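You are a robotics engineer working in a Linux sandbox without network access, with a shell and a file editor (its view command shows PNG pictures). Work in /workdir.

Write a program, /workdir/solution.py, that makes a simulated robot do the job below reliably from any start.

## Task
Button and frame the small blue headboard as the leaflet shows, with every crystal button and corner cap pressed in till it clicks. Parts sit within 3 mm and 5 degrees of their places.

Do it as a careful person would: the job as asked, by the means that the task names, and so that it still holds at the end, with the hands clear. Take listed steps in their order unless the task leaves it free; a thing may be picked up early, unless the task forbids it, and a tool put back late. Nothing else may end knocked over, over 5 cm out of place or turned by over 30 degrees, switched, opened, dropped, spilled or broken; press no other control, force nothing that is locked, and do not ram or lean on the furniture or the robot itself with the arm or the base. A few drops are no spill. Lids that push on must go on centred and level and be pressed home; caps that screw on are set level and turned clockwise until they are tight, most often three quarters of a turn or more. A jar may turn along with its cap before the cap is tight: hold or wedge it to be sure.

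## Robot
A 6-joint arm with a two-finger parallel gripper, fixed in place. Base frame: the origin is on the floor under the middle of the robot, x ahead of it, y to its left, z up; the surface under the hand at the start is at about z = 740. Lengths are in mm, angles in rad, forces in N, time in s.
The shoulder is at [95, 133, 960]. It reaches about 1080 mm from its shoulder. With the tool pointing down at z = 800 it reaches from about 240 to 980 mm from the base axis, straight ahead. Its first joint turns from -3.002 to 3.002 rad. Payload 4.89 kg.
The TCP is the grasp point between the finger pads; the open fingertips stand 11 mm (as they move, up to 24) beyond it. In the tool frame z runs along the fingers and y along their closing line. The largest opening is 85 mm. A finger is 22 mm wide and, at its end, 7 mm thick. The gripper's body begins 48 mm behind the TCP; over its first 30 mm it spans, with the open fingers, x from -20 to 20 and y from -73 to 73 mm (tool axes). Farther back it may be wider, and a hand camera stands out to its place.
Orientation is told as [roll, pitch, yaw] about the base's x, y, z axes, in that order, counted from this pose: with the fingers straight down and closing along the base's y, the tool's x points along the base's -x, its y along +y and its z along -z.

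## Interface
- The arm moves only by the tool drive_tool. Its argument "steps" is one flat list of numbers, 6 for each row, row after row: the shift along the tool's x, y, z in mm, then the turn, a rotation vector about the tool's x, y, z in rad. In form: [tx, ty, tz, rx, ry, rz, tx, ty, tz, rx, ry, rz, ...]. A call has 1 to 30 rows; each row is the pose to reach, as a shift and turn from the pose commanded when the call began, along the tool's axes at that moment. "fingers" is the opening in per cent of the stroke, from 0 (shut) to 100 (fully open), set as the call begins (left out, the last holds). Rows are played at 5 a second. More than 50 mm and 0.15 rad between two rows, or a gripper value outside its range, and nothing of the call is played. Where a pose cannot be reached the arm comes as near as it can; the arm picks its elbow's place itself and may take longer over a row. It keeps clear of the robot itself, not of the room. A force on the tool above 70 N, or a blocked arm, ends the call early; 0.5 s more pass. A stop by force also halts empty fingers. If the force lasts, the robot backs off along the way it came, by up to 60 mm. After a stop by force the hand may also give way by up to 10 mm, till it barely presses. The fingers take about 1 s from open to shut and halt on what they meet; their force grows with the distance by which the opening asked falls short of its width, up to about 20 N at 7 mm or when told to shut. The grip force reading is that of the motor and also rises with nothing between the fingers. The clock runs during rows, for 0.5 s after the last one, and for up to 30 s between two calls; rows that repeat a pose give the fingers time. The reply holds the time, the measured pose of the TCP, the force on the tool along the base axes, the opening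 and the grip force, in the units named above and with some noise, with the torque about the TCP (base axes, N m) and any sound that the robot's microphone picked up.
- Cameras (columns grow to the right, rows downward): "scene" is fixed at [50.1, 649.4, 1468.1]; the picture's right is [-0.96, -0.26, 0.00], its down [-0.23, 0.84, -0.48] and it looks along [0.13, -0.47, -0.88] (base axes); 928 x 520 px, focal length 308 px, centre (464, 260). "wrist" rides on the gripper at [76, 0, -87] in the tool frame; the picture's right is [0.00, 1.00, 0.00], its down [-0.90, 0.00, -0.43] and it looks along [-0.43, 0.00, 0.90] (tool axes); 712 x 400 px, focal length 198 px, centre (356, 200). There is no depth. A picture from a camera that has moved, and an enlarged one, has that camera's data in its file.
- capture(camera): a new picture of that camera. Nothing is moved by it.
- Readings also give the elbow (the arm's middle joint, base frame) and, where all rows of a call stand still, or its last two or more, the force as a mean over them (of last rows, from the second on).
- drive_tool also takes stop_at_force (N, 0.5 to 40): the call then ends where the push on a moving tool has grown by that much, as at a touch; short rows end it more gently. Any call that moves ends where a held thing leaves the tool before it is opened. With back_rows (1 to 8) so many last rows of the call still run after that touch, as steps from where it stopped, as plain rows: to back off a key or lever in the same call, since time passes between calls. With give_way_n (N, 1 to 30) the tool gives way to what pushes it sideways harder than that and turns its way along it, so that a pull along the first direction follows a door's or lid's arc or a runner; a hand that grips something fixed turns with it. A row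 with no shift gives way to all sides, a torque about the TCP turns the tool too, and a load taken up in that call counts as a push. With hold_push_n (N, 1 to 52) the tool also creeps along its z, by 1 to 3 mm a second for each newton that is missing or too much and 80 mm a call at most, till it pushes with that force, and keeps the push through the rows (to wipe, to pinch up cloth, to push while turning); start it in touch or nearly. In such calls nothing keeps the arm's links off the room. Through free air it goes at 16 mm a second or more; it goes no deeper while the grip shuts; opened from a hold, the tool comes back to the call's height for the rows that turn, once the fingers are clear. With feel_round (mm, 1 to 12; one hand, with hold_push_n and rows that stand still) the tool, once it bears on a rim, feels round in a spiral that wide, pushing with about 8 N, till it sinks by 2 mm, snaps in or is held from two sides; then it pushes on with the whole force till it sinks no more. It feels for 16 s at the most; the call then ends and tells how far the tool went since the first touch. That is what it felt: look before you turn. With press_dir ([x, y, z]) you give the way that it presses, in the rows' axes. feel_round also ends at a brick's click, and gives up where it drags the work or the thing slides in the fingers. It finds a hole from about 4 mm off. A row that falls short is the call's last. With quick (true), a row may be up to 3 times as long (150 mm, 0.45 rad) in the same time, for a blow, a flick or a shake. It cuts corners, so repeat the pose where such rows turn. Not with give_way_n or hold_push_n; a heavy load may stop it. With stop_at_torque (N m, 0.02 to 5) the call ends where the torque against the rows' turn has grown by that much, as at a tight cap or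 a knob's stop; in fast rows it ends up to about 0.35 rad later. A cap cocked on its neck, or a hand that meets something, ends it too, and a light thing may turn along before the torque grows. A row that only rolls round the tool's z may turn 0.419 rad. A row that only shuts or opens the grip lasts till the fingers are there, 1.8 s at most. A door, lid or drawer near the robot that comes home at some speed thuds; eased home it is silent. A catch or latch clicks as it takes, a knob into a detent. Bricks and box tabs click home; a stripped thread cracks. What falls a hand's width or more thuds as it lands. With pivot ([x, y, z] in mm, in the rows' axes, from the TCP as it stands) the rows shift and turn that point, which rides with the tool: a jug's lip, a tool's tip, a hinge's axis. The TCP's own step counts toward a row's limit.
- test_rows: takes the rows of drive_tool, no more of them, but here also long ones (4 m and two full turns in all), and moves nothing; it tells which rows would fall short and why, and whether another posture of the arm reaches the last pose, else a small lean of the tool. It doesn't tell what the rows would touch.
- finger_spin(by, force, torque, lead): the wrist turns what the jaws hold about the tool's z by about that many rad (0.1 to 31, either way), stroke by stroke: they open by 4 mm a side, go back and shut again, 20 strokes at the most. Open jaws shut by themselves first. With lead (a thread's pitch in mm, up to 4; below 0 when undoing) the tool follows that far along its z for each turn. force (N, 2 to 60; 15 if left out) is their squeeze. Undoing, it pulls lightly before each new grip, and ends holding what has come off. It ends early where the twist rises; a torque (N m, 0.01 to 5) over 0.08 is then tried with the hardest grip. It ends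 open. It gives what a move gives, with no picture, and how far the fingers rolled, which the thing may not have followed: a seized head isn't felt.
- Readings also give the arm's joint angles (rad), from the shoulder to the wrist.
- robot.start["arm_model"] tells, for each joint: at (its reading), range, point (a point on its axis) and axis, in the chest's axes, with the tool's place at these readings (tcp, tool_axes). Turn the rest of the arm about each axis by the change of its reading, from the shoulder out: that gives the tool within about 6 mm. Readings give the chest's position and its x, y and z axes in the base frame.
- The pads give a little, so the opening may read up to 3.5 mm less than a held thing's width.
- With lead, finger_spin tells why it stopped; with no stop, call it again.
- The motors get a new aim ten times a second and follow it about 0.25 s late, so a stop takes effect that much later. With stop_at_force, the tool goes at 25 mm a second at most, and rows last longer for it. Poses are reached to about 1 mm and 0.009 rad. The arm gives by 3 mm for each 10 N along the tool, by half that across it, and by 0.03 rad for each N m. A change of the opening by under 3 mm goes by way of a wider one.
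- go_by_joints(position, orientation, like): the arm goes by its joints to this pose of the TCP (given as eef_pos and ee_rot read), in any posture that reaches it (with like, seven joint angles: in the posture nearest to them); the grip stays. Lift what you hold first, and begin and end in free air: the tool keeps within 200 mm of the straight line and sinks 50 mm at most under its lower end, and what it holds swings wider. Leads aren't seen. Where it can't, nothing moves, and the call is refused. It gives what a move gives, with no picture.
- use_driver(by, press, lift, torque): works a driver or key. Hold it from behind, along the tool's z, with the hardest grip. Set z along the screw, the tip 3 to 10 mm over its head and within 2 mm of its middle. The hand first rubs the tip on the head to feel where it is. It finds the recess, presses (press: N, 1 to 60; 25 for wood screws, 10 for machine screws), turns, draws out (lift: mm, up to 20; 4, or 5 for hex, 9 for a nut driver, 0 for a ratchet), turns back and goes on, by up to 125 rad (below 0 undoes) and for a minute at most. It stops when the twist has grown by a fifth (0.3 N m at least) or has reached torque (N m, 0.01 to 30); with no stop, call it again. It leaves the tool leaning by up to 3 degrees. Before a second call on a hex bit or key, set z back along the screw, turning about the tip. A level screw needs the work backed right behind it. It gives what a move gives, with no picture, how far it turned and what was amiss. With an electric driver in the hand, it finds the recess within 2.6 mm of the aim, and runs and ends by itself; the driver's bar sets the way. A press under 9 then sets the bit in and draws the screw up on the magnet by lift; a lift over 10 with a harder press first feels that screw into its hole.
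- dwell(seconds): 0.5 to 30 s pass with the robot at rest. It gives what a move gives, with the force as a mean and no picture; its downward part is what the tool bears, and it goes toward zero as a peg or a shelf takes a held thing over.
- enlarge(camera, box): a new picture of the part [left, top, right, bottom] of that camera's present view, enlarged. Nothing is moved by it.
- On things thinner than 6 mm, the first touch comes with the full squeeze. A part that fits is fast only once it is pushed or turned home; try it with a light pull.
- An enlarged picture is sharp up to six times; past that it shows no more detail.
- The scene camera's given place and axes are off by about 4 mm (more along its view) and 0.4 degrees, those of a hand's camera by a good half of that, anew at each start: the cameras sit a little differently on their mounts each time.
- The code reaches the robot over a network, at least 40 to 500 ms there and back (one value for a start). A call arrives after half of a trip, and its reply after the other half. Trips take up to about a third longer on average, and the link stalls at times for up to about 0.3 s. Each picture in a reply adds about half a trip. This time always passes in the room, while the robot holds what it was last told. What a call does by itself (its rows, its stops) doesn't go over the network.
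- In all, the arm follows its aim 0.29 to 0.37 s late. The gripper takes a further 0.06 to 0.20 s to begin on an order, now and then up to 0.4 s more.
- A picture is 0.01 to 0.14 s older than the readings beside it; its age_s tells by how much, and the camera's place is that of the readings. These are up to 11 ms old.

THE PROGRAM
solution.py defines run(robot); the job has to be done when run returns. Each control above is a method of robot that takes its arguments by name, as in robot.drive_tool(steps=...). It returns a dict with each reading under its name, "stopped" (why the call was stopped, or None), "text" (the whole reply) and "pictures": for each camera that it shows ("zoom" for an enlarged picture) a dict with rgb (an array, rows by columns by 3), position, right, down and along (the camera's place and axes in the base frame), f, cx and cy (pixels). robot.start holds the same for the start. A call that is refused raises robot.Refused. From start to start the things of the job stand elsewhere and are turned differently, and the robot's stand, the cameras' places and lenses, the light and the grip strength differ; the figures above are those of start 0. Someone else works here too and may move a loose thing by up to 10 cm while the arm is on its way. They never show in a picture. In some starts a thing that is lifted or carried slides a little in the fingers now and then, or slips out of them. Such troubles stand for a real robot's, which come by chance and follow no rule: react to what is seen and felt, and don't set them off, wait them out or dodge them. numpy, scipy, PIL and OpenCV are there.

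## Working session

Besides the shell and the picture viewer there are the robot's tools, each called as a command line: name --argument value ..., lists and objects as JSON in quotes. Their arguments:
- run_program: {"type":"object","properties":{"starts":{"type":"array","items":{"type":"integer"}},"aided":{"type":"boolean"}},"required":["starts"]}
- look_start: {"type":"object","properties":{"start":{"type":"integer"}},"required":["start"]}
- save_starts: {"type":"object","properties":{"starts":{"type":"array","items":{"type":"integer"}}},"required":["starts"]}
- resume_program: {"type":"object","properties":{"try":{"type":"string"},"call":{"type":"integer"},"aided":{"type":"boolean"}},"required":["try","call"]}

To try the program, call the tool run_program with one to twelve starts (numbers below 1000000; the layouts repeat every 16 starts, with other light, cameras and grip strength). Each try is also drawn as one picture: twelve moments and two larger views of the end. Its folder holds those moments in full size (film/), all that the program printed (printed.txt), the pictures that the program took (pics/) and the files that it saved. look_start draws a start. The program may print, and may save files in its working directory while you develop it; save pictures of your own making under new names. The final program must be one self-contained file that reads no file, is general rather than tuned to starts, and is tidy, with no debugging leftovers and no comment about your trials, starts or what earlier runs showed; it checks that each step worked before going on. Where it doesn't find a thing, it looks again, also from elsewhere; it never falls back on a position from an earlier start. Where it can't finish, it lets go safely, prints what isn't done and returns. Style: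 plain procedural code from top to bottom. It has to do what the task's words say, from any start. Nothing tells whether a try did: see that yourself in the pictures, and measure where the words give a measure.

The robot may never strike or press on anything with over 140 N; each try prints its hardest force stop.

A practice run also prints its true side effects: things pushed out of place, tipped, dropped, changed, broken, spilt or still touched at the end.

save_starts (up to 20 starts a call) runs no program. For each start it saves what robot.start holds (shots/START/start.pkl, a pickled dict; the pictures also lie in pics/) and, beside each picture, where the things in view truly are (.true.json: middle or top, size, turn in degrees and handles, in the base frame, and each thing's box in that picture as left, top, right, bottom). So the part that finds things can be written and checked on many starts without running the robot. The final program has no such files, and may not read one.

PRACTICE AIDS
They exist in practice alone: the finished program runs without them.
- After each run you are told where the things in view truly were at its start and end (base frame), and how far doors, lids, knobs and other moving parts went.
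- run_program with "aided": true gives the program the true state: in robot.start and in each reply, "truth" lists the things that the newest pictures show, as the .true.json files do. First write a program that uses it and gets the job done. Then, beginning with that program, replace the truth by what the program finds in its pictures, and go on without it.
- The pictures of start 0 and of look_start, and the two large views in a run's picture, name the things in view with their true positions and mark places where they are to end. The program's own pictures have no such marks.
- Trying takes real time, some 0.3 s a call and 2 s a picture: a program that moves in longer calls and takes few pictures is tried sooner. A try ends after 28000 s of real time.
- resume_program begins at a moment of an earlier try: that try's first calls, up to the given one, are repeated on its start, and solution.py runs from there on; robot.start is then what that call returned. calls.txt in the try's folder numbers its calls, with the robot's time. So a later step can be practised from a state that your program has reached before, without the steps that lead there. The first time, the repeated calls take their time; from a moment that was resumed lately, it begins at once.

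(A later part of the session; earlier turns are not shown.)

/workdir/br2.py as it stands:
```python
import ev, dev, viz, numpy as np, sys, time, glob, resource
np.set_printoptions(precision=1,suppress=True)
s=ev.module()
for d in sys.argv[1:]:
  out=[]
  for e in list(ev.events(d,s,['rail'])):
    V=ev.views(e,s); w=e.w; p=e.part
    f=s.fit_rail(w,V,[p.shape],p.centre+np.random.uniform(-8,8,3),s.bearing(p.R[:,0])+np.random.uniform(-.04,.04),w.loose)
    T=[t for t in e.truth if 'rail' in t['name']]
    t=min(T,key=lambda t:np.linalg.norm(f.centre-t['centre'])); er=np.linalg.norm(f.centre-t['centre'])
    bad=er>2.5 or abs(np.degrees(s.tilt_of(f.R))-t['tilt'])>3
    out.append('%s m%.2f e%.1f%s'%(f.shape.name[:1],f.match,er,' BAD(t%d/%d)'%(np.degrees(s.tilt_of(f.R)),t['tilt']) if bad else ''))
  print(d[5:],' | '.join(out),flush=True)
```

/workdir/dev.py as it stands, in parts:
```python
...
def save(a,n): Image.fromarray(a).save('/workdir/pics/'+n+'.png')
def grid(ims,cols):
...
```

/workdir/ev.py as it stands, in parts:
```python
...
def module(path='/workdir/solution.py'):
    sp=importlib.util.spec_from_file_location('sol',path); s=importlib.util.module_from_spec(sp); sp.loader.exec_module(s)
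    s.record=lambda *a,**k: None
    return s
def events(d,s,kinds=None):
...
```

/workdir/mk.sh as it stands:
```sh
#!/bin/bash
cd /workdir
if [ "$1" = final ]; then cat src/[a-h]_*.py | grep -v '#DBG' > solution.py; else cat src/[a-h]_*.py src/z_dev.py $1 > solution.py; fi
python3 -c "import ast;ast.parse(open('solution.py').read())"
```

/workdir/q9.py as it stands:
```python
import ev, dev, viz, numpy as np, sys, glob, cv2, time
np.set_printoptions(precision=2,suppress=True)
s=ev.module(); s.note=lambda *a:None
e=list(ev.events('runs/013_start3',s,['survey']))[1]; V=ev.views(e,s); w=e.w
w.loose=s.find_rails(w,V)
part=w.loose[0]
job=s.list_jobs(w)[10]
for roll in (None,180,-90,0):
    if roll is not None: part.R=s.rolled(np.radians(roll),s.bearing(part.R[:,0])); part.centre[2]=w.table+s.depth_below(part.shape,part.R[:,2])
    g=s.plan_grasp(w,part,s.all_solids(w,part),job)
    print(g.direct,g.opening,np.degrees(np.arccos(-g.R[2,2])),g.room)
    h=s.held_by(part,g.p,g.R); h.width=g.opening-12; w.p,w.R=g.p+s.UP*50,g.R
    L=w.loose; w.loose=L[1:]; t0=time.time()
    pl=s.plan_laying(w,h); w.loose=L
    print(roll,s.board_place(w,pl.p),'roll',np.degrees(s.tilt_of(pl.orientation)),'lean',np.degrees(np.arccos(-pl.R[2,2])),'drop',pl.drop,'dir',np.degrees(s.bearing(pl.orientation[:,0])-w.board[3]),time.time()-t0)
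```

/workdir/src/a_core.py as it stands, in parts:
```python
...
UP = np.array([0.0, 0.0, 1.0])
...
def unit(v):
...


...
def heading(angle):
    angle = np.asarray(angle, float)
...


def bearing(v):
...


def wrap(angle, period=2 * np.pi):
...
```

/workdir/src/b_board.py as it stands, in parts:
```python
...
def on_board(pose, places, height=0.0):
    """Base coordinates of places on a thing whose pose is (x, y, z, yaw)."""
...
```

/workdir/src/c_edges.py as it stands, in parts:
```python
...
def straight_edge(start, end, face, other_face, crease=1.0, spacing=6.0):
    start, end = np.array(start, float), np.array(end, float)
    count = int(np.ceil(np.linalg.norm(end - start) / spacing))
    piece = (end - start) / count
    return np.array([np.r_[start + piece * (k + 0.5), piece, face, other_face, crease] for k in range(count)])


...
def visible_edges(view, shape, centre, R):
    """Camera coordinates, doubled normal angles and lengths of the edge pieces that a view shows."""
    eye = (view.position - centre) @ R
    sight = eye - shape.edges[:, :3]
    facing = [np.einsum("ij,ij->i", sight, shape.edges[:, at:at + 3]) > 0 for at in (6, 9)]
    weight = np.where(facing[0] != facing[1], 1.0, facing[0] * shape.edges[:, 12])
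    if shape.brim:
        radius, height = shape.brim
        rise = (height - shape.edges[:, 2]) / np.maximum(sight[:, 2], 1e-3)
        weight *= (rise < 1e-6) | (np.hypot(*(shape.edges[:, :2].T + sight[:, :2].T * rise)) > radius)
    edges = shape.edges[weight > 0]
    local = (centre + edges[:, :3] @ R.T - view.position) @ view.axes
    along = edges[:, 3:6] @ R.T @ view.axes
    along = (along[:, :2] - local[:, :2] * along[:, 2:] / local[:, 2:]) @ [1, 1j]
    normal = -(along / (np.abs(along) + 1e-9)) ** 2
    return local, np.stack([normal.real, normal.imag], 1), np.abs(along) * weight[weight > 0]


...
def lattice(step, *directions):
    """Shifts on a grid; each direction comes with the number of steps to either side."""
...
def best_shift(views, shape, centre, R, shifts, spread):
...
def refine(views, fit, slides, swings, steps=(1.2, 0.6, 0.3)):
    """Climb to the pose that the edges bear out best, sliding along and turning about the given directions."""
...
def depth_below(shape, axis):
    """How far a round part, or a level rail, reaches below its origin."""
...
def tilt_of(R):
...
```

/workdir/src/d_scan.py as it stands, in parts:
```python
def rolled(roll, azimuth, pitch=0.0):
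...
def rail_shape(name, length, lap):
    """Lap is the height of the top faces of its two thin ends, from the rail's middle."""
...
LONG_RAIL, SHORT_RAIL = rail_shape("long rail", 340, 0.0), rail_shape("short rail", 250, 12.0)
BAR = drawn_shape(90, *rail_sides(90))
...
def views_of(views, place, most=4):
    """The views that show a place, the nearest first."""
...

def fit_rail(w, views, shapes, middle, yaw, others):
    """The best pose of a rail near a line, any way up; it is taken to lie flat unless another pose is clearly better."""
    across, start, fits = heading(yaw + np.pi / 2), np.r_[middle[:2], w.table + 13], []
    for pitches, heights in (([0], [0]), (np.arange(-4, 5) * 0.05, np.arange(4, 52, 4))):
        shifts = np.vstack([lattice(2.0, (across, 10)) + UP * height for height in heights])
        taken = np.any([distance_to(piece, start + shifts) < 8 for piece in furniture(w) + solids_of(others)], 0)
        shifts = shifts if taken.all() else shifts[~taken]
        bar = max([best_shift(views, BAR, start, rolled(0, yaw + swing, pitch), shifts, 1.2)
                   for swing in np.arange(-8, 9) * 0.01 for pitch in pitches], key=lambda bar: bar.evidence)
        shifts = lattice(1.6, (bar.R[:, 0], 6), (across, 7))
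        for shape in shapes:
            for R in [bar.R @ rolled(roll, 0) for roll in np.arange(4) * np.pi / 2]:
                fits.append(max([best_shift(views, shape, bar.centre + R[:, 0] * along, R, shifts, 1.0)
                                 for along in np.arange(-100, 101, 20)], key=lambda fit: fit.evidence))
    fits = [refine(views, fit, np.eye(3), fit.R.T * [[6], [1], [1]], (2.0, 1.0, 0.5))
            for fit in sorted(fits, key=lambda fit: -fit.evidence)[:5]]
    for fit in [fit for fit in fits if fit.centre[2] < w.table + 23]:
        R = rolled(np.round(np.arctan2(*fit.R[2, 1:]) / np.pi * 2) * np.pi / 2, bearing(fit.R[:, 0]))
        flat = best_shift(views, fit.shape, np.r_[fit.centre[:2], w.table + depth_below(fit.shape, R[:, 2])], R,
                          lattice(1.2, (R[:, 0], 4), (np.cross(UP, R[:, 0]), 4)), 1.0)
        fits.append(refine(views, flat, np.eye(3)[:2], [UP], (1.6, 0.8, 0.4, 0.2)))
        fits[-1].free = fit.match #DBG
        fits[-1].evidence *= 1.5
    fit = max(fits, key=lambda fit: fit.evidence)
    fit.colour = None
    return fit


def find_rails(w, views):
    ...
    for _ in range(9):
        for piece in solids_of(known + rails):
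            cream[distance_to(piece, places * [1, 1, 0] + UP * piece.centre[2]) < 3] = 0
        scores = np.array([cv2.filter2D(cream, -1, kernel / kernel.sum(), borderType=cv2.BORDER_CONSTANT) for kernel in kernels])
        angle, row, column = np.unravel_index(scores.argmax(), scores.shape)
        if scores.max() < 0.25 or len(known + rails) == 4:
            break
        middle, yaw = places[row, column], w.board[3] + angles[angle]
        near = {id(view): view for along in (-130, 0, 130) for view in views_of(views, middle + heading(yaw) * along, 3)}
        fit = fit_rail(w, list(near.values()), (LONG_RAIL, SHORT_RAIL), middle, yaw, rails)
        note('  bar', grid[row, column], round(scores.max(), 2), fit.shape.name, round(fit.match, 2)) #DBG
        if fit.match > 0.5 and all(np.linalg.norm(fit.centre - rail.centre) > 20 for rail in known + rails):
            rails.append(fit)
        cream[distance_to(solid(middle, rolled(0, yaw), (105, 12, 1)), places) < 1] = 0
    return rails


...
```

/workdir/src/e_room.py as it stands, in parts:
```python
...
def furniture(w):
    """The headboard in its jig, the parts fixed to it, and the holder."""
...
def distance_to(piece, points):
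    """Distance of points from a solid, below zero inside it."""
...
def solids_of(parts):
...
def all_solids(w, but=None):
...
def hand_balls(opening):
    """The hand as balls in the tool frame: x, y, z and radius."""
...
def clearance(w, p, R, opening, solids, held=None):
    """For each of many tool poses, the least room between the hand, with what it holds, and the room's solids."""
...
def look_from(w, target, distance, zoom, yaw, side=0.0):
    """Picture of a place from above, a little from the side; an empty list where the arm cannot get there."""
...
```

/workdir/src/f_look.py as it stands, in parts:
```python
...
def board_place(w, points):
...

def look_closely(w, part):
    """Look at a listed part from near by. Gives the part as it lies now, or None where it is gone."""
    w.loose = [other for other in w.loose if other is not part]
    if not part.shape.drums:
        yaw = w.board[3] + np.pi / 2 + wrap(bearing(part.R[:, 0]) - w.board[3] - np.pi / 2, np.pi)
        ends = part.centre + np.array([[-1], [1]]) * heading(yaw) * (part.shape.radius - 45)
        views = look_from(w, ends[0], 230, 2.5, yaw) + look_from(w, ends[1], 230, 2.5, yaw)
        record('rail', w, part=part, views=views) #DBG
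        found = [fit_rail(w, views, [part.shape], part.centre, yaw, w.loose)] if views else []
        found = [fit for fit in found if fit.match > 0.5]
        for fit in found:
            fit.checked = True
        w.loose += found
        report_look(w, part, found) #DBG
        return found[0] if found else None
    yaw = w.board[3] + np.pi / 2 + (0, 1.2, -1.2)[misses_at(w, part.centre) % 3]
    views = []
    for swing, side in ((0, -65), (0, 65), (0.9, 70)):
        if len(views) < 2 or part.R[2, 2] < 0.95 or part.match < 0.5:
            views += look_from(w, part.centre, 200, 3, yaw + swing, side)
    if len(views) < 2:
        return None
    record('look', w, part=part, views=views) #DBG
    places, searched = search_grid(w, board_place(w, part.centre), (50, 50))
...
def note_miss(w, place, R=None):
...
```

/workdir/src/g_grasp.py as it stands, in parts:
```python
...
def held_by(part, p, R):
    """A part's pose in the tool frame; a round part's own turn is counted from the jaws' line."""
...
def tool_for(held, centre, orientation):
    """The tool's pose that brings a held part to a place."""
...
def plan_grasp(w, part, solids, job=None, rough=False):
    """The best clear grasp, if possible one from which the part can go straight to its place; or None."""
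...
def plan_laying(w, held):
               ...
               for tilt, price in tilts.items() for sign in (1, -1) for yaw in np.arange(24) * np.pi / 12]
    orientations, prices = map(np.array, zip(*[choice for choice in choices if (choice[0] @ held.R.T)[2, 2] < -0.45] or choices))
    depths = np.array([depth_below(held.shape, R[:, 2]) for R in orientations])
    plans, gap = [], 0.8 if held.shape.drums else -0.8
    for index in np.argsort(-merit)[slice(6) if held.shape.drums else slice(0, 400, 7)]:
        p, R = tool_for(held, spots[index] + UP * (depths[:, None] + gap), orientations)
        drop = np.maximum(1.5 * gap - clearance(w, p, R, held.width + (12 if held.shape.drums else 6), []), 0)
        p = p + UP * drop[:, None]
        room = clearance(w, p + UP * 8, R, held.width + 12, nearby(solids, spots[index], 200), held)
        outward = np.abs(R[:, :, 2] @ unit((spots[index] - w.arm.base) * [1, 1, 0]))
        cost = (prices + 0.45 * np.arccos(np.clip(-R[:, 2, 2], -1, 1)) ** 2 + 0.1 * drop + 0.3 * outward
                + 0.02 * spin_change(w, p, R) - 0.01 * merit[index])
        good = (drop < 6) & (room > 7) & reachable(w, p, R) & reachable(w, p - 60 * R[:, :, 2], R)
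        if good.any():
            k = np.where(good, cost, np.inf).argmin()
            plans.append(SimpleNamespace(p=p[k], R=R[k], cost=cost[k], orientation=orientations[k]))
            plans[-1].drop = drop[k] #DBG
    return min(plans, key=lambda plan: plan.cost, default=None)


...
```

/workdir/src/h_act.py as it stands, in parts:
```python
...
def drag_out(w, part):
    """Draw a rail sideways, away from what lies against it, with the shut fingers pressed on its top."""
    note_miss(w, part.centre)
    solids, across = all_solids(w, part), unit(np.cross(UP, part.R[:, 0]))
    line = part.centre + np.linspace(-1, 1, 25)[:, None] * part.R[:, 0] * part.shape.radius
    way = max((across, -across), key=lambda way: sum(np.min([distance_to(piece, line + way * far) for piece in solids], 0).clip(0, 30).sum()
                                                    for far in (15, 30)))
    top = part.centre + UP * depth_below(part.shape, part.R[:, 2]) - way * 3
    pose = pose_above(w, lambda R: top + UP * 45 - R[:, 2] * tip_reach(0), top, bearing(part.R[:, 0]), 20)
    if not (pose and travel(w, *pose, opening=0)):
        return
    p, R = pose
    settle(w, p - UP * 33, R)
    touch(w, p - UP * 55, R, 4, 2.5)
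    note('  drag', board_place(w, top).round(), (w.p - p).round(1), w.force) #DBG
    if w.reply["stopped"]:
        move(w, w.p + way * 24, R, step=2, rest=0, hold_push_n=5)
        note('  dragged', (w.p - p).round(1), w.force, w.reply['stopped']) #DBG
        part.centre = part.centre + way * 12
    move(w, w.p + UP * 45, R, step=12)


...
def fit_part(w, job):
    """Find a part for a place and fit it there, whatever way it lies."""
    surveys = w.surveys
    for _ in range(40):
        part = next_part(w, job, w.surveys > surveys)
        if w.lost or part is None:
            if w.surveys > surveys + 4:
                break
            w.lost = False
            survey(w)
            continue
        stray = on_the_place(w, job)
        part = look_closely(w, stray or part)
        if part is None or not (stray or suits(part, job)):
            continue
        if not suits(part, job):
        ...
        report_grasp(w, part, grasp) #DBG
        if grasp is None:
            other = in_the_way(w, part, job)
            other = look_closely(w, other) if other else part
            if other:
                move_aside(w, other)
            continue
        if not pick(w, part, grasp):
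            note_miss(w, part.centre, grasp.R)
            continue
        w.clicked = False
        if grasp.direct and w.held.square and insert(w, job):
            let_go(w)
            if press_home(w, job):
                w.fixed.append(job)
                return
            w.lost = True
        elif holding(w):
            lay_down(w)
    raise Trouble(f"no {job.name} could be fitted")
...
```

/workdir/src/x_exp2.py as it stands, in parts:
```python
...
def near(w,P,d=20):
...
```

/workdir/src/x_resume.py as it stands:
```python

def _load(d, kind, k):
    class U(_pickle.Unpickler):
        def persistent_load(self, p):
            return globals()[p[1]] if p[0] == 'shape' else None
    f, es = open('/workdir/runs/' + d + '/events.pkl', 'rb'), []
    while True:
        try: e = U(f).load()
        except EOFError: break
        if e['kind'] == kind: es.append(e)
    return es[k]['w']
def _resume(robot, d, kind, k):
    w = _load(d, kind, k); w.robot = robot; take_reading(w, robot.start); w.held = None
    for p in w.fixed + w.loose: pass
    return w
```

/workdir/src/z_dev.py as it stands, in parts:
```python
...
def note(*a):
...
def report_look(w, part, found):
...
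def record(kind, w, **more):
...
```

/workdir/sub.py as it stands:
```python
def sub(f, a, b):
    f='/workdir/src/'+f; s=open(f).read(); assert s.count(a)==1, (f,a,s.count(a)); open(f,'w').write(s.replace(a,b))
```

```bash
cd /workdir && python3 - <<'E'
from sub import sub
sub('g_grasp.py','room = clearance(w, p + UP * 8, R, held.width + 12','room = clearance(w, p + UP * 10, R, held.width + 12')
E
sed -i 's/^    assert len(fs)==len(calls).*/    calls=calls[len(calls)-len(fs):]; k=[int(l.split()[0]) for l in open(d+"\/calls.txt")]\n    if "014" in d or "015" in d or "016" in d or "017" in d: calls=[c-450 for c in calls]/' ev.py
./mk.sh "src/x_resume.py src/x_r2.py"; python3 q9.py; python3 br2.py runs/015_start3
```

```text
False 36.0 9.999999999999975 8.3767613084203
None [ 485.17 -130.12] roll 36.00000000000002 lean 54.629917051125965 drop 0.0 dir 45.0 2.395047187805176
False 40.0 9.999999999999975 5.233310580339642
180 [ 470.89 -113.33] roll 180.0 lean 9.999999999999975 drop 0.0 dir 105.0 3.226766347885132
False 36.0 9.999999999999975 8.37676130842029
-90 [ 485.17 -130.12] roll 36.00000000000002 lean 54.629917051125965 drop 0.0 dir 45.0 2.326815605163574
True 40.0 9.999999999999975 5.222774991129635
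0 [ 470.89 -113.33] roll 0.0 lean 9.999999999999975 drop 0.0 dir 105.0 3.413351535797119
015_start3 l m0.87 e1.2 | l m0.77 e7.5 BAD(t0/3) | s m0.88 e1.3 | s m0.87 e1.5 | l m0.91 e1.6 | l m0.83 e1.2 | l m0.53 e3.1 BAD(t0/0) | l m0.75 e45.4 BAD(t83/0) | l m0.75 e23.8 BAD(t74/0) | l m0.74 e45.1 BAD(t179/0) | l m0.67 e32.4 BAD(t89/0) | l m0.74 e1.5 | l m0.66 e42.8 BAD(t0/0) | l m0.62 e49.0 BAD(t0/0) | l m0.73 e1.3 | l m0.76 e0.8 | l m0.64 e10.9 BAD(t83/0) | l m0.61 e25.8 BAD(t0/0) | l m0.77 e1.5 | l m0.82 e44.9 BAD(t5/0) | l m0.77 e1.4 | l m0.73 e1.4 | l m0.66 e48.9 BAD(t0/0) | l m0.77 e1.6 | l m0.84 e0.7 | l m0.76 e0.9 | l m0.67 e48.9 BAD(t0/0) | l m0.73 e0.9 | l m0.93 e46.1 BAD(t17/0) | l m0.84 e43.9 BAD(t179/0) | l m0.74 e30.4 BAD(t84/0) | l m0.78 e45.7 BAD(t7/0) | s m0.86 e20.6 BAD(t84/0) | l m0.81 e1.2 | s m0.86 e1.7 | l m0.88 e1.4 | s m0.83 e1.8 | s m0.92 e1.5
```

```bash
cd /workdir && python3 - <<'E'
from sub import sub
sub('d_scan.py','evidence *= 1.5','evidence *= 1.3')
sub('h_act.py','''            if w.surveys > surveys + 4:
''','''            if w.surveys > surveys + (4 if part is None else 8):
''')
sub('h_act.py','''            note_miss(w, part.centre, grasp.R)
            continue
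''','''            note_miss(w, part.centre, grasp.R)
            w.lost = w.lost or not part.shape.drums
            continue
''')
E
./mk.sh "src/x_resume.py src/x_r2.py"; cat >> q9.py <<'E'
part.R=s.rolled(np.pi,s.bearing(part.R[:,0])); part.centre[2]=w.table+12
g=s.plan_grasp(w,part,s.all_solids(w,part),job); h=s.held_by(part,g.p,g.R); print(h.offset)
for roll in (120,122,124,126):
  for sg in (1,-1):
    O=s.rolled(np.radians(roll*sg),0)[None]
    p,R=s.tool_for(h,np.array([700,0,w.table+s.depth_below(h.shape,O[0,:,2])-0.8]),O)
    b=s.hand_balls(34); z=(p[0]+b[:,:3]@R[0].T)[:,2]-b[:,3]-w.table
    print(roll,sg,R[0,2,2],s.clearance(w,p,R,34,[]),b[z.argmin()],np.sort(z)[:8])
E
python3 q9.py | tail -9
```

```text
[ 1.56  0.   28.73]
120 1 -0.49240387650610384 [-2.86] [11.  30.  15.3  0. ] [-2.86 -2.39 -1.91 -1.61 -1.43 -1.13 -0.95 -0.65]
120 -1 -0.49240387650610384 [-2.86] [ 11.  -30.   15.3   0. ] [-2.86 -2.39 -1.91 -1.61 -1.43 -1.13 -0.95 -0.65]
122 1 -0.5218685998873849 [-1.87] [11.  30.  15.3  0. ] [-1.87 -1.36 -0.96 -0.86 -0.45 -0.35  0.06  0.16]
122 -1 -0.5218685998873849 [-1.87] [ 11.  -30.   15.3   0. ] [-1.87 -1.36 -0.96 -0.86 -0.45 -0.35  0.06  0.16]
124 1 -0.5506975067673985 [-0.87] [11.  30.  15.3  0. ] [-0.87 -0.34 -0.31  0.19  0.23  0.73  0.76  1.26]
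124 -1 -0.5506975067673986 [-0.87] [ 11.  -30.   15.3   0. ] [-0.87 -0.34 -0.31  0.19  0.23  0.73  0.76  1.26]
126 1 -0.5788554735638642 [0.12] [11.  30.  15.3  0. ] [0.12 0.34 0.68 0.9  1.24 1.47 1.8  2.03]
126 -1 -0.5788554735638642 [0.12] [ 11.  -30.   15.3   0. ] [0.12 0.34 0.68 0.9  1.24 1.47 1.8  2.03]
```

```bash
cd /workdir && python3 q9.py | head -8; grep -n "122" src/g_grasp.py
```

```text
False 36.0 9.999999999999975 8.3767613084203
None [ 485.17 -130.12] roll 36.00000000000002 lean 54.629917051125965 drop 0.0 dir 45.0 1.341587781906128
False 40.0 9.999999999999975 5.233310580339642
180 [ 470.89 -113.33] roll 180.0 lean 9.999999999999975 drop 0.0 dir 105.0 2.1334733963012695
False 36.0 9.999999999999975 8.37676130842029
-90 [ 485.17 -130.12] roll 36.00000000000002 lean 54.629917051125965 drop 0.0 dir 45.0 2.094897985458374
True 40.0 9.999999999999975 5.222774991129635
0 [ 470.89 -113.33] roll 0.0 lean 9.999999999999975 drop 0.0 dir 105.0 2.670531749725342
121:             CAP.name: {0: 0.0, 20: 0.5, 90: 1.5, 180: 3.0}}.get(held.shape.name, {0: 0.0, 36: 0.7, 90: 3.0, 122: 3.5, 180: 6.0})
```

```bash
cd /workdir && cat >> q9.py <<'E'
h.width=28; w.loose=w.loose[1:]
O=np.array([s.rolled(np.radians(122*sg),w.board[3]+y) for sg in (1,-1) for y in np.arange(24)*np.pi/12])
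spot=s.on_board(w.board,(470,-110),-28)
p,R=s.tool_for(h,spot+s.UP*(s.depth_below(h.shape,O[0,:,2])-0.1),O)
print(s.clearance(w,p+s.UP*10,R,40,[],h)[:3],s.clearance(w,p+s.UP*10,R,40,s.all_solids(w),h).round())
E
python3 q9.py | tail -4
```

```text
[6.67 6.67 6.67] [-10. -10.  -1.  -5.  -8.  -8.  -8.  -8.  -2.  -9. -10.  -9.  -6.  -9.
  -2. -40. -67. -78. -74. -55. -35.  -8.  -6. -10. -10. -10.  -2.   7.
 -21. -55. -74. -78. -67. -40. -23.  -9.  -7.  -6.  -2.   7.  -4.  -8.
  -8.  -8.  -8.  -9.  -9. -10.]
```

```bash
cd /workdir && python3 - <<'E'
from sub import sub
sub('g_grasp.py','room = clearance(w, p + UP * 10, R, held.width + 12','room = clearance(w, p + UP * 12, R, held.width + 12')
E
./mk.sh "src/x_resume.py src/x_r2.py"; python3 q9.py | head -8
```

```text
False 36.0 9.999999999999975 8.3767613084203
None [ 485.17 -130.12] roll 36.00000000000002 lean 54.629917051125965 drop 0.0 dir 45.0 1.3813221454620361
False 40.0 9.999999999999975 5.233310580339642
180 [ 484.69 -129.57] roll 122.0 lean 58.54232285005803 drop 0.6693166178410364 dir 45.0 2.334798574447632
False 36.0 9.999999999999975 8.37676130842029
-90 [ 485.17 -130.12] roll 36.00000000000002 lean 54.629917051125965 drop 0.0 dir 45.0 1.4621317386627197
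True 40.0 9.999999999999975 5.222774991129635
0 [ 470.89 -113.33] roll 0.0 lean 9.999999999999975 drop 0.0 dir 105.0 2.7819740772247314
```

resume_program --try "013_start3" --call 450 --aided true

```text
start 3: the program ran to its end; ended at 1473 s after 521 calls; force stops 0; side effects: none; picture: runs/016_start3/film.png
truly, at the start (base frame, mm): long frame rail middle [910.0, 47.0, 752.0], turned 45.0 degrees; short frame rail middle [766.0, 82.0, 752.0], turned 42.0 degrees; long frame rail middle [1020.0, 31.0, 752.0], turned 40.0 degrees; short frame rail middle [886.0, 128.0, 752.0], turned -134.0 degrees; clear crystal button middle [341.0, 453.0, 754.0], turned -42.0 degrees; clear crystal button middle [477.0, 265.0, 754.0], turned 180.0 degrees; clear crystal button middle [264.0, 523.0, 754.0], turned 54.0 degrees; clear crystal button middle [433.0, 421.0, 754.0], turned -157.0 degrees; clear crystal button middle [531.0, 688.0, 754.0], turned 153.0 degrees; clear crystal button middle [587.0, 590.0, 754.0], turned 15.0 degrees; amber crystal button middle [332.0, 732.0, 750.0], turned -175.0 degrees; amber crystal button middle [307.0, 675.0, 754.0], turned 98.0 degrees; amber crystal button middle [343.0, 517.0, 754.0], turned -139.0 degrees; amber crystal button middle [445.0, 738.0, 754.0], turned -153.0 degrees; corner cap middle [447.0, 383.0, 748.0], turned -171.0 degrees; corner cap middle [675.0, 510.0, 748.0], turned -53.0 degrees
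truly, at the end (base frame, mm): long frame rail middle [738.0, 385.0, 764.0], turned -45.0 degrees; short frame rail middle [548.0, 415.0, 764.0], turned 46.0 degrees; long frame rail middle [582.0, 227.0, 764.0], turned -44.0 degrees; short frame rail middle [772.0, 196.0, 764.0], turned -134.0 degrees; clear crystal button middle [732.0, 234.0, 768.0], turned -71.0 degrees; clear crystal button middle [670.0, 219.0, 768.0], turned 162.0 degrees; clear crystal button middle [650.0, 393.0, 768.0], turned 29.0 degrees; clear crystal button middle [747.0, 297.0, 768.0], turned -173.0 degrees; clear crystal button middle [573.0, 314.0, 768.0], turned 118.0 degrees; clear crystal button middle [587.0, 377.0, 768.0], turned -2.0 degrees; amber crystal button middle [621.0, 267.0, 768.0], turned 141.0 degrees; amber crystal button middle [698.0, 345.0, 768.0], turned -171.0 degrees; amber crystal button middle [684.0, 282.0, 768.0], turned -168.0 degrees; amber crystal button middle [636.0, 330.0, 768.0], turned -177.0 degrees; corner cap middle [447.0, 383.0, 748.0], turned -171.0 degrees; corner cap middle [675.0, 510.0, 748.0], turned -53.0 degrees
                                                                                                                                                                                                                                                                                                                                                                                                                                                                                                                                                                                                                                                                                                                                                                                                                                                                                                                                                                                                                                                                                                                                                                                                                                                                                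                                                                                                                                                                                                                                                                                                                                                                                                                                                                                                                                                                                                                                                                                                                                                                                                                                                                                                                                                                                                                                                                                                                                                                                                                                                                                                                end
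```

```bash
cd /workdir && cut -c1-170 runs/016_start3/printed.txt | grep -v '^ *$' | grep -v "^  bar\|^    cap\|hover\|  down\|  grip" | head -100
```

```text
SURVEY call 34 table [-590. -230.] [595. 365.] holder [-336.   42.] leaflet [ -3. 215.]
    lon [441  55] t0 m0.74 e[ 0.1 -0.8 -0.4] g0.00 b0.00 f0.82
    sho [286  32] t0 m0.78 e[ 1.  -0.2 -0.4] g0.00 b0.00 f0.84
    lon [361  -9] t0 m0.74 e[ 0.9 -0.8 -0.4] g0.00 b0.00 f0.83
    sho [233 -85] t0 m0.78 e[ 0.9 -0.8 -0.4] g0.00 b0.00 f0.86
    clbut [-604  -59] t65 m0.34 FALSE g0.08 b0.00 f0.00
 look 38 [441.  55.] lon [441  55] t0 m0.85 e[ 0.4 -0.8 -0.4]
  lay [ 484. -130.] tilt 122.0 lean 59.0 drop 1.1
  laid [-0.1  0.1  0. ] [ 0.  -0.2 -0.4] False
 look 67 [ 470. -110.] lon [ 480 -119] t87 m1.02 e[ 1.  -1.7  2.1]
  lay [-468. -118.] tilt 36.0 lean 54.0 drop 0.0
  laid [-0.5  0.1  4.4] [-0.4 -0.3 -0.4] True
 look 91 [286.  32.] sho [287  32] t0 m0.90 e[ 1.  -0.8 -0.4]
 look 121 [233. -85.] sho [234 -85] t0 m0.90 e[ 0.9 -1.2 -0.4]
  lay [ 248. -128.] tilt 122.0 lean 58.0 drop 0.0
  laid [ 0.3  0.7 13. ] [0.2 0.5 0. ] True
STAGED 146
JOB 10 long rail 892.8
SURVEY call 180 table [-590. -230.] [595. 365.] holder [-336.   43.] leaflet [ -3. 215.]
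    lon [-482 -128] t180 m0.81 e[ 0.1 -0.4 -0.4] g0.00 b0.00 f0.94
    sho [223 -98] t25 m0.81 e[ 0.5 -0.5 -1.4] g0.00 b0.00 f0.00
    lon [362 -10] t0 m0.73 e[-0.3 -1.7 -0.4] g0.00 b0.00 f0.81
    sho [334 -10] t0 m0.74 e[-0.1 -0.9 -0.4] g0.00 b0.00 f0.83
    clbut [-607  179] t42 m0.32 FALSE g0.10 b0.00 f0.00
 look 184 [362. -10.] lon [363  -9] t0 m0.80 e[ 0.3 -1.5 -0.4]
  grasp None
 look 188 [334. -10.] sho [334 -10] t0 m0.83 e[-0.1 -0.9 -0.4]
  drag [337. -10.] [ -0.2   0.3 -45.1] [ 0.1  0.2 -0.4]
  dragged [-16.5  16.8 -44.9] [ 0.9 -1.7  2.2] None
 look 200 [363.  -9.] lon [363  -9] t0 m0.88 e[ 0.4 -1.5 -0.4]
  grasp None
 look 204 [322.  -9.] sho [330 -29] t84 m0.65 FALSE
 look 226 [363.  -9.] lon [363  -9] t0 m0.87 e[ 0.2 -1.4 -0.4]
  grasp None
 look 230 [333. -29.] sho [338 -10] t86 m0.74 FALSE
 look 252 [363.  -9.] lon [363  -9] t0 m0.88 e[ 0.2 -1.7 -0.4]
  grasp None
  drag [360.  -9.] [ -0.2  -0.3 -45. ] [-0.8  0.4  1.5]
  dragged [ 16.6 -15.4 -45. ] [-1.6  2.   5. ] None
 look 264 [375. -10.] lon [385  -8] t0 m0.85 e[ 0.8 -1.6 -0.4]
  grasp ('direct', 'lean 0 T 0 open 33 room 1.4')
    sink 26.1 [0.3 0.9 0.5] [-3.6  0.5 -0.7]
  insert (0, 0) height 3.5 stop 3.0 [-3.6  0.5 -0.7] False False lean 0.0
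  press 8 height -0.2 [0.9 0.5 0.9] True False
JOB 11 long rail 1135.5
 look 300 [-482. -128.] lon [-481 -127] t180 m0.78 e[ 0.9 -0.4 -0.4]
  grasp ('aside', 'lean 0 T 180 open 40 room 18.9')
  lay [-469. -118.] tilt 122.0 lean 58.0 drop 0.0
  laid [-0.6 -1.1  1.3] [ 1.4 -0.2 -1.2] False
 look 329 [-490. -131.] lon [-479 -125] t87 m0.83 WRONG(long f t90 [ 0.2 -1.2 -5.4])
  grasp ('aside', 'lean 2 T 90 open 36 room 16.5')
  lay [-448. -117.] tilt 36.0 lean 54.0 drop 0.0
  laid [-0.8 -0.3  0.1] [-0.3 -0.3 -0.8] False
 look 356 [-470. -131.] lon [-455 -121] t0 m0.88 e[ 0.9 -0.7 -0.4]
  grasp ('direct', 'lean 0 T 0 open 40 room 13.9')
    sink 25.1 [-0.3  0.5  1. ] [-4.7  2.9  1.9]
  insert (0, 0) height 6.0 stop 5.0 [-4.7  2.9  1.9] False False lean 0.0
  press 8 height -0.1 [-0.6  0.4 -0.1] True False
JOB 12 short rail 1270.5
 look 392 [223. -98.] sho [225 -72] t89 m0.56 FALSE
  grasp ('aside', 'lean 0 T 90 open 36 room 22.2')
  lay [ 463. -132.] tilt 36.0 lean 54.0 drop 0.0
  laid [ 0.2 -0.6  5.8] [-0.1  1.1  0. ] True
 look 422 [ 451. -110.] sho [461 -81] t89 m0.80 e[ 0.6 -1.5 -0.4]
  grasp ('aside', 'lean 0 T 90 open 36 room 22.7')
  lay [ 463. -132.] tilt 36.0 lean 55.0 drop 0.0
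  laid [-0.   0.5  0.3] [0.9 0.  0.1] False
 look 452 [ 450. -110.] sho [ 457 -119] t0 m0.89 e[ 0.6 -1.7 -0.4]
  grasp ('direct', 'lean 0 T 0 open 40 room 13.9')
    sink 14.0 [-0.1  0.6  0.9] [3.9 2.4 1. ]
  insert (0, 0) height 4.9 stop 4.0 [3.9 2.4 1. ] False False lean 0.0
  press 8 height 0.1 [-0.1 -0.1  1.2] True False
JOB 13 short rail 1422.8
 look 489 [339. -10.] sho [312  -9] t0 m0.86 e[ 0.4 -0.7 -0.4]
  grasp ('direct', 'lean 0 T 0 open 40 room 13.9')
    sink 12.8 [-0.2 -0.3  1.5] [-2.6 -3.   0.3]
  insert (0, 0) height 5.5 stop 4.0 [-2.6 -3.   0.3] False False lean 0.0
  press 8 height -0.0 [0.1 0.2 0.5] True False
```

```bash
cd /workdir && python3 - <<'E'
from sub import sub
t=open('src/d_scan.py').read()
a=t.index('def fit_rail'); b=t.index('    for fit in [fit for fit in fits if fit.centre[2] < w.table + 23]')
t=t[:a]+'''def rail_guesses(w, views, shapes, middle, yaw, others):
    """The likeliest rough poses of a rail near a line: any way up, on the table or propped on something."""
    across, start, fits = heading(yaw + np.pi / 2), np.r_[middle[:2], w.table + 13], []
    solids = furniture(w) + solids_of(others)
    for pitches, heights in (([0], [0]), (np.arange(-4, 5) * 0.05, np.arange(4, 52, 4))):
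        shifts = np.vstack([lattice(2.0, (across, 10)) + UP * height for height in heights])
        bar = max([best_shift(views, BAR, start, rolled(0, yaw + swing, pitch), shifts, 1.2)
                   for swing in np.arange(-8, 9) * 0.01 for pitch in pitches], key=lambda bar: bar.evidence)
        centre, shifts = np.r_[start[:2], bar.centre[2]], lattice(1.6, (bar.R[:, 0], 6), (across, 13))
        taken = np.any([distance_to(piece, centre + shifts) < 5 for piece in solids], 0)
        for shape in shapes if not taken.all() else []:
            for R in [bar.R @ rolled(roll, 0) for roll in np.arange(4) * np.pi / 2]:
                fits.append(max([best_shift(views, shape, centre + R[:, 0] * along, R, shifts[~taken], 1.0)
                                 for along in np.arange(-100, 101, 20)], key=lambda fit: fit.evidence))
    return sorted(fits, key=lambda fit: -fit.evidence)[:5]


def fit_rail(w, views, guesses):
    """The best pose of a rail, or None; it is taken to lie flat on the table unless another pose is clearly better."""
    fits = [refine(views, fit, np.eye(3), fit.R.T * [[6], [1], [1]], (2.0, 1.0, 0.5)) for fit in guesses]
'''+t[b:]
t=t.replace('''    fit = max(fits, key=lambda fit: fit.evidence)
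    fit.colour = None
    return fit
''','''    fit = max(fits, key=lambda fit: fit.evidence, default=None)
    return SimpleNamespace(**vars(fit), colour=None) if fit and fit.match > 0.5 else None
''')
t=t.replace('''        near = {id(view): view for along in (-130, 0, 130) for view in views_of(views, middle + heading(yaw) * along, 3)}
        fit = fit_rail(w, list(near.values()), (LONG_RAIL, SHORT_RAIL), middle, yaw, rails)
        note('  bar', grid[row, column], round(scores.max(), 2), fit.shape.name, round(fit.match, 2)) #DBG
        if fit.match > 0.5 and all(''','''        near = list({id(view): view for along in (-130, 0, 130) for view in views_of(views, middle + heading(yaw) * along, 3)}.values())
        fit = fit_rail(w, near, rail_guesses(w, near, (LONG_RAIL, SHORT_RAIL), middle, yaw, rails))
        note('  bar', grid[row, column], round(scores.max(), 2), fit and (fit.shape.name, round(fit.match, 2))) #DBG
        if fit and all(''')
open('src/d_scan.py','w').write(t)
t=open('src/f_look.py').read()
a=t.index('def look_closely'); b=t.index("    yaw = w.board[3] + np.pi / 2 + (0, 1.2, -1.2)")
t=t[:a]+'''def look_at_rail(w, part):
    """A rail as it lies now, from views of its two ends and its middle; None where it is gone."""
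    yaw, views = w.board[3] + np.pi / 2 + wrap(bearing(part.R[:, 0]) - w.board[3] - np.pi / 2, np.pi), []
    for along, side in ((-1, 0), (0, 70 * np.sign((w.arm.base - part.centre) @ heading(yaw + np.pi / 2))), (1, 0)):
        views += look_from(w, part.centre + heading(yaw) * along * (part.shape.radius - 45), 230, 2.5, yaw, side)
    record('rail', w, part=part, views=views) #DBG
    fit = fit_rail(w, views, rail_guesses(w, views, [part.shape], part.centre, yaw, w.loose) + [part]) if views else None
    if fit:
        fit.checked = True
        w.loose.append(fit)
    report_look(w, part, [fit] if fit else []) #DBG
    return fit


def look_closely(w, part):
    """Look at a listed part from near by. Gives the part as it lies now, or None where it is gone."""
    w.loose = [other for other in w.loose if other is not part]
    if not part.shape.drums:
        return look_at_rail(w, part)
'''+t[b:]
open('src/f_look.py','w').write(t)
sub('h_act.py','part.centre = part.centre + way * 12','part.centre = part.centre + way * 18')
E
cat > br2.py <<'E'
import ev, dev, viz, numpy as np, sys, time, glob, resource
np.set_printoptions(precision=1,suppress=True)
s=ev.module()
import os
if os.environ.get('TOP'):
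    s.rail_sides=lambda half:[s.straight_edge((-half, y, z), (half, y, z), s.UP * z, (0, y, 0), 0.0, 12.0) for y in (-14, 14) for z in (-12, float(os.environ['TOP']))]
    s.LONG_RAIL,s.SHORT_RAIL=s.rail_shape("long rail", 340, 0.0), s.rail_shape("short rail", 250, 12.0)
for d in sys.argv[1:]:
  out=[]
  for e in list(ev.events(d,s,['rail'])):
    V=ev.views(e,s); w=e.w; p=e.part
    f=s.fit_rail(w,V,s.rail_guesses(w,V,[p.shape],p.centre,s.bearing(p.R[:,0]),w.loose)+[p])
    if not f: out.append('NONE'); continue
    T=[t for t in e.truth if 'rail' in t['name']]
    t=min(T,key=lambda t:np.linalg.norm(f.centre-t['centre'])); er=np.linalg.norm(f.centre-t['centre'])
    bad=er>2.5 or abs(np.degrees(s.tilt_of(f.R))-t['tilt'])>3
    out.append('%d %s m%.2f e%.1f%s'%(e.n,f.shape.name[:1],f.match,er,' BAD(t%d/%d)'%(np.degrees(s.tilt_of(f.R)),t['tilt']) if bad else ' t%d'%t['tilt'] if t['tilt'] else ''))
  print(d[5:],' | '.join(out),flush=True)
E
./mk.sh; (python3 br2.py runs/016_start3 runs/012_start5 > o0 2>&1 & TOP=12 python3 br2.py runs/016_start3 runs/012_start5 > o1 2>&1; wait); cat o0 o1
```

```text
016_start3 38 l m0.85 e1.0 | 67 l m0.97 e1.4 t90 | 91 s m0.90 e1.4 | 121 s m0.90 e1.6 | 184 l m0.79 e1.5 | 188 s m0.83 e1.0 | 200 l m0.88 e1.6 | 204 s m0.92 e1.8 | 226 l m0.87 e1.6 | 230 s m0.88 e1.7 | 252 l m0.88 e1.8 | 264 l m0.86 e1.8 | 300 l m0.78 e1.1 t180 | 329 l m0.82 e9.5 BAD(t87/90) | 356 l m0.88 e1.2 | 392 s m0.57 e20.2 BAD(t89/90) | 422 s m0.80 e1.8 t90 | 452 s m0.89 e1.8 | 489 s m0.86 e1.0
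012_start5 426 l m0.87 e1.2 | 459 l m0.91 e1.0 | 492 s m0.94 e0.8 | 547 s m0.91 e1.4 | 582 s m0.93 e1.5
016_start3 38 l m0.86 e1.0 | 67 l m0.76 e13.5 BAD(t90/90) | 91 s m0.90 e1.3 | 121 s m0.91 e1.5 | 184 l m0.80 e1.5 | 188 s m0.83 e1.0 | 200 l m0.89 e1.6 | 204 s m0.93 e1.8 | 226 l m0.87 e1.6 | 230 s m0.88 e1.7 | 252 l m0.88 e1.8 | 264 l m0.85 e1.8 | 300 l m0.78 e1.1 t180 | 329 l m0.86 e7.0 BAD(t88/90) | 356 l m0.88 e1.2 | 392 s m0.73 e21.1 BAD(t91/90) | 422 s m0.81 e1.8 t90 | 452 s m0.89 e1.8 | 489 s m0.86 e1.0
012_start5 426 l m0.83 e1.3 | 459 l m0.89 e1.1 | 492 s m0.94 e0.8 | 547 s m0.91 e1.4 | 582 s m0.92 e1.4
```

```bash
cd /workdir && cat > q9.py <<'E'
import ev, dev, viz, numpy as np, sys, glob, cv2
np.set_printoptions(precision=2,suppress=True)
s=ev.module(); ims=[]
for e in ev.events('runs/016_start3',s,['rail']):
    if e.n not in (329,392): continue
    V=ev.views(e,s); w=e.w; p=e.part
    f=s.fit_rail(w,V,s.rail_guesses(w,V,[p.shape],p.centre,s.bearing(p.R[:,0]),w.loose)+[p])
    T=[t for t in e.truth if 'rail' in t['name']]
    t=min(T,key=lambda t:np.linalg.norm(f.centre-t['centre'])); print(t,f.centre,f.evidence)
    for r in (90,-90):
        g=s.refine(V,s.SimpleNamespace(shape=f.shape,centre=np.array(t['centre']),R=s.rolled(np.radians(r),np.radians(t['yaw']))),np.eye(3)[:2],[s.UP],(1.6,.8,.4)); print(g.centre,g.match,g.evidence)
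        if r==90 or g.match>G.match: G=g
    for v in V:
        im=v.rgb.astype(np.uint8).copy()
        for x,col in ((f,(255,0,255)),(G,(0,255,255))):
            local,n,l=s.visible_edges(v,x.shape,x.centre,x.R)
            for q in v.centre+v.f*local[:,:2]/local[:,2:]: cv2.circle(im,(int(q[0]*16),int(q[1]*16)),18,col,-1,cv2.LINE_AA,4)
        ims.append(im)
dev.save(dev.grid(ims,2),'fa')
E
python3 q9.py
```

```text
{'name': 'long frame rail', 'centre': [231.0, 553.0, 754.0], 'size': [340.0, 28.0, 24.0], 'yaw': 75.0, 'tilt': 90, 'foot_top_z': [740.0, 768.0]} [232.07 553.13 744.55] 319.8581538413788
[231.4 551.  754. ] 0.5906139995224025 128.76338881731016
[231.  552.6 754. ] 0.6818603083323718 210.96332042790144
{'name': 'short frame rail', 'centre': [746.0, 92.0, 754.0], 'size': [250.0, 28.0, 24.0], 'yaw': 13.0, 'tilt': 90, 'foot_top_z': [740.0, 768.0]} [765.89  95.24 753.55] 208.98562369865044
[745.6  90.4 754. ] 0.6809179349348968 203.11503492515538
[746.8  91.6 754. ] 0.7800099270462905 194.40242730201413
```

View /workdir/pics/fa.png

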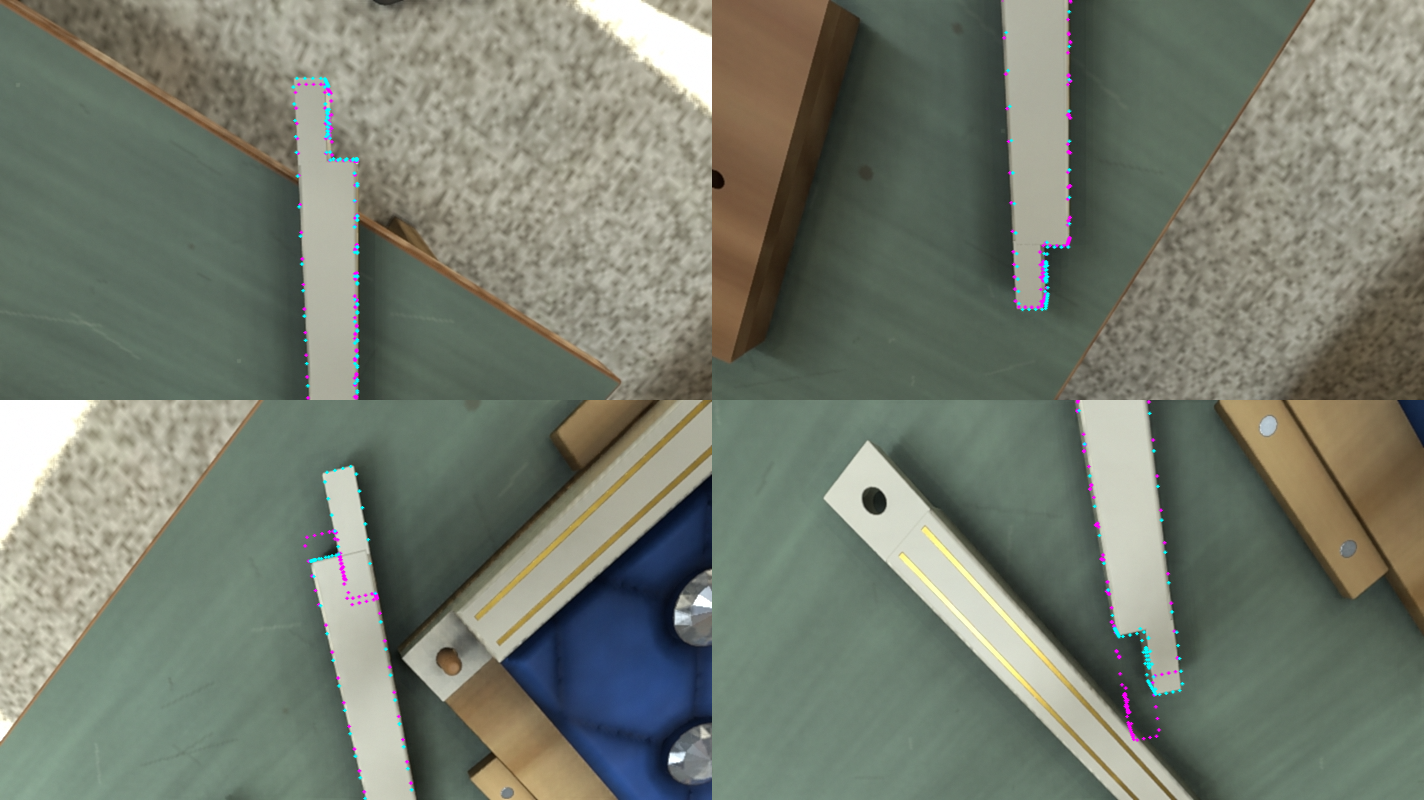

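```bash
cd /workdir && python3 - <<'E'
from sub import sub
sub('c_edges.py','np.r_[start + piece * (k + 0.5), piece, face, other_face, crease]','np.r_[start + piece * (k + 0.5), piece, *unit(np.array([face, other_face], float)), crease]')
sub('c_edges.py','''    facing = [np.einsum("ij,ij->i", sight, shape.edges[:, at:at + 3]) > 0 for at in (6, 9)]
    weight = np.where(facing[0] != facing[1], 1.0, facing[0] * shape.edges[:, 12])
''','''    facing = [np.einsum("ij,ij->i", unit(sight), shape.edges[:, at:at + 3]) for at in (6, 9)]
    plain = facing[0] > 0 if shape.drums else np.clip(4 * np.minimum(*facing) - 0.4, 0, 1)
    weight = np.where(facing[0] * facing[1] < 0, 1.0, plain * shape.edges[:, 12])
''')
sub('d_scan.py','''def fit_rail(w, views, guesses):
    """The best pose of a rail, or None; it is taken to lie flat on the table unless another pose is clearly better."""
    fits = [refine(views, fit, np.eye(3), fit.R.T * [[6], [1], [1]], (2.0, 1.0, 0.5)) for fit in guesses]
    for fit in [fit for fit in fits if fit.centre[2] < w.table + 23]:
''','''def fit_rail(w, views, guesses, others):
    """The best pose of a rail, or None; it is taken to lie flat on the table unless something props it."""
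    fits, solids = [], furniture(w) + solids_of(others)
    for guess in guesses:
        fit = refine(views, guess, np.eye(3), guess.R.T * [[6], [1], [1]], (2.0, 1.0, 0.5))
        points = fit.centre + fit.shape.edges[:, :3] @ fit.R.T
        propped = points[:, 2].min() > w.table - 5 and min(distance_to(piece, points).min() for piece in solids) < 8
        fit.evidence *= 0.78 if propped else 0.5
''')
sub('d_scan.py','''        fits.append(refine(views, flat, np.eye(3)[:2], [UP], (1.6, 0.8, 0.4, 0.2)))
        fits[-1].free = fit.match #DBG
        fits[-1].evidence *= 1.3
''','''        fits += [fit, refine(views, flat, np.eye(3)[:2], [UP], (1.6, 0.8, 0.4, 0.2))]
        fits[-1].free = fit.match #DBG
''')
sub('d_scan.py','middle, yaw, rails))','middle, yaw, rails), rails)')
sub('f_look.py','yaw, w.loose) + [part]) if views','yaw, w.loose) + [part], w.loose) if views')
sub('g_grasp.py','''        good = (drop < 6) & (room > 7) &''','''        ends = board_place(w, spots[index] + np.multiply.outer([-1, 1], orientations[:, :, 0]) * held.shape.radius)
        on_table = np.all((ends > w.table_low + 15) & (ends < w.table_high - 15), (0, 2))
        good = on_table & (drop < 6) & (room > 7) &''')
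E
sed -i 's/w.loose)+\[p\])/w.loose)+[p],w.loose)/' br2.py
./mk.sh; (python3 br2.py runs/016_start3 runs/012_start5 runs/011_start2 > o0 2>&1 & python3 br2.py runs/015_start3 > o1 2>&1; wait); cat o0 o1
```

```text
016_start3 38 l m0.86 e1.0 | 67 l m0.79 e1.6 t90 | 91 s m0.90 e1.4 | 121 s m0.91 e1.5 | 184 l m0.80 e1.5 | 188 s m0.83 e1.0 | 200 l m0.89 e1.6 | 204 s m0.92 e1.8 | 226 l m0.88 e1.6 | 230 s m0.88 e1.7 | 252 l m0.88 e1.8 | 264 l m0.86 e1.8 | 300 l m0.78 e1.0 t180 | 329 l m0.79 e0.9 t90 | 356 l m0.88 e1.2 | 392 s m0.72 e2.0 t90 | 422 s m0.81 e1.8 t90 | 452 s m0.89 e1.8 | 489 s m0.86 e1.0
012_start5 426 l m0.88 e1.1 | 459 l m0.91 e1.0 | 492 s m0.94 e0.8 | 547 s m0.90 e1.4 | 582 s m0.93 e1.5
011_start2 467 l m0.79 e1.4 | 500 l m0.83 e1.5 | 534 s m0.87 e1.4 | 568 s m0.82 e1.1
015_start3 38 l m0.87 e1.1 | 66 l m0.77 e7.5 BAD(t0/3) | 92 s m0.88 e1.3 | 123 s m0.87 e1.5 | 183 l m0.92 e1.7 | 216 l m0.83 e1.3 | 232 l m0.72 e1.0 | 248 l m0.52 e43.6 BAD(t0/0) | 264 l m0.75 e1.3 | 280 l m0.72 e1.0 | 296 l m0.73 e1.5 | 312 l m0.66 e7.8 BAD(t3/0) | 324 l m0.52 e43.6 BAD(t0/0) | 338 l m0.75 e1.1 | 354 l m0.73 e1.3 | 368 l m0.76 e0.9 | 381 l m0.52 e43.9 BAD(t0/0) | 397 l m0.53 e44.0 BAD(t0/0) | 410 l m0.57 e3.2 BAD(t0/0) | 426 l m0.53 e43.9 BAD(t0/0) | 442 l m0.54 e45.3 BAD(t180/0) | 458 l m0.52 e43.6 BAD(t0/0) | 474 l m0.77 e45.1 BAD(t180/0) | 489 l m0.62 e44.1 BAD(t4/0) | 505 l m0.54 e4.3 BAD(t0/0) | 521 l m0.65 e52.1 BAD(t0/0) | NONE | 551 l m0.73 e0.9 | 567 l m0.74 e1.4 | 582 l m0.84 e1.1 | 596 l m0.77 e1.1 | 611 l m0.66 e41.7 BAD(t2/0) | 615 s m0.88 e1.7 | 628 l m0.60 e2.6 BAD(t179/0) | 632 s m0.86 e1.7 | 644 l m0.89 e1.4 | 679 s m0.83 e1.9 | 716 s m0.93 e1.5
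```

```bash
cd /workdir && ls runs/*/events.pkl | xargs -n1 dirname > o2; (python3 br.py $(awk 'NR%2' o2) > o0 2>&1 &  python3 br.py $(awk 'NR%2==0' o2) > o1 2>&1; wait); cat o0 o1 | cut -c1-130 | awk '/BAD|MISS|t90|Err/ {print} END {print NR}'; grep -oh "m0.[0-9]*" o0 o1 | sort | head -3;  grep -oh " t [0-9]*" o0 o1 | sort -k2 -n | tail -2
```

```text
013_start3 484 t 26 l m0.71 e1.2 t90 | l m0.73 e1.4 | s m0.73 e1.3 | s m0.77 e0.9 scores [0.91, 0.87, 0.86, 0.85]
013_start3 553 t 14 l m0.66 e0.8 t90 | s m0.74 e1.1 | s m0.73 e1.2 scores [0.9, 0.86, 0.86]
011_start6 202 t 13 s m0.77 e0.8 | l m0.76 e26.1 BAD(t0/0) | l m0.85 e0.9 | s m0.84 e0.9 scores [0.86, 0.84, 0.83, 0.82] MISSED [4
016_start3 180 t 25 l m0.81 e0.7 t90 | s m0.81 e1.6 | l m0.73 e1.6 | s m0.74 e0.9 scores [0.95, 0.92, 0.89, 0.79]
39
m0.66
m0.68
m0.68
 t 29
 t 30
```

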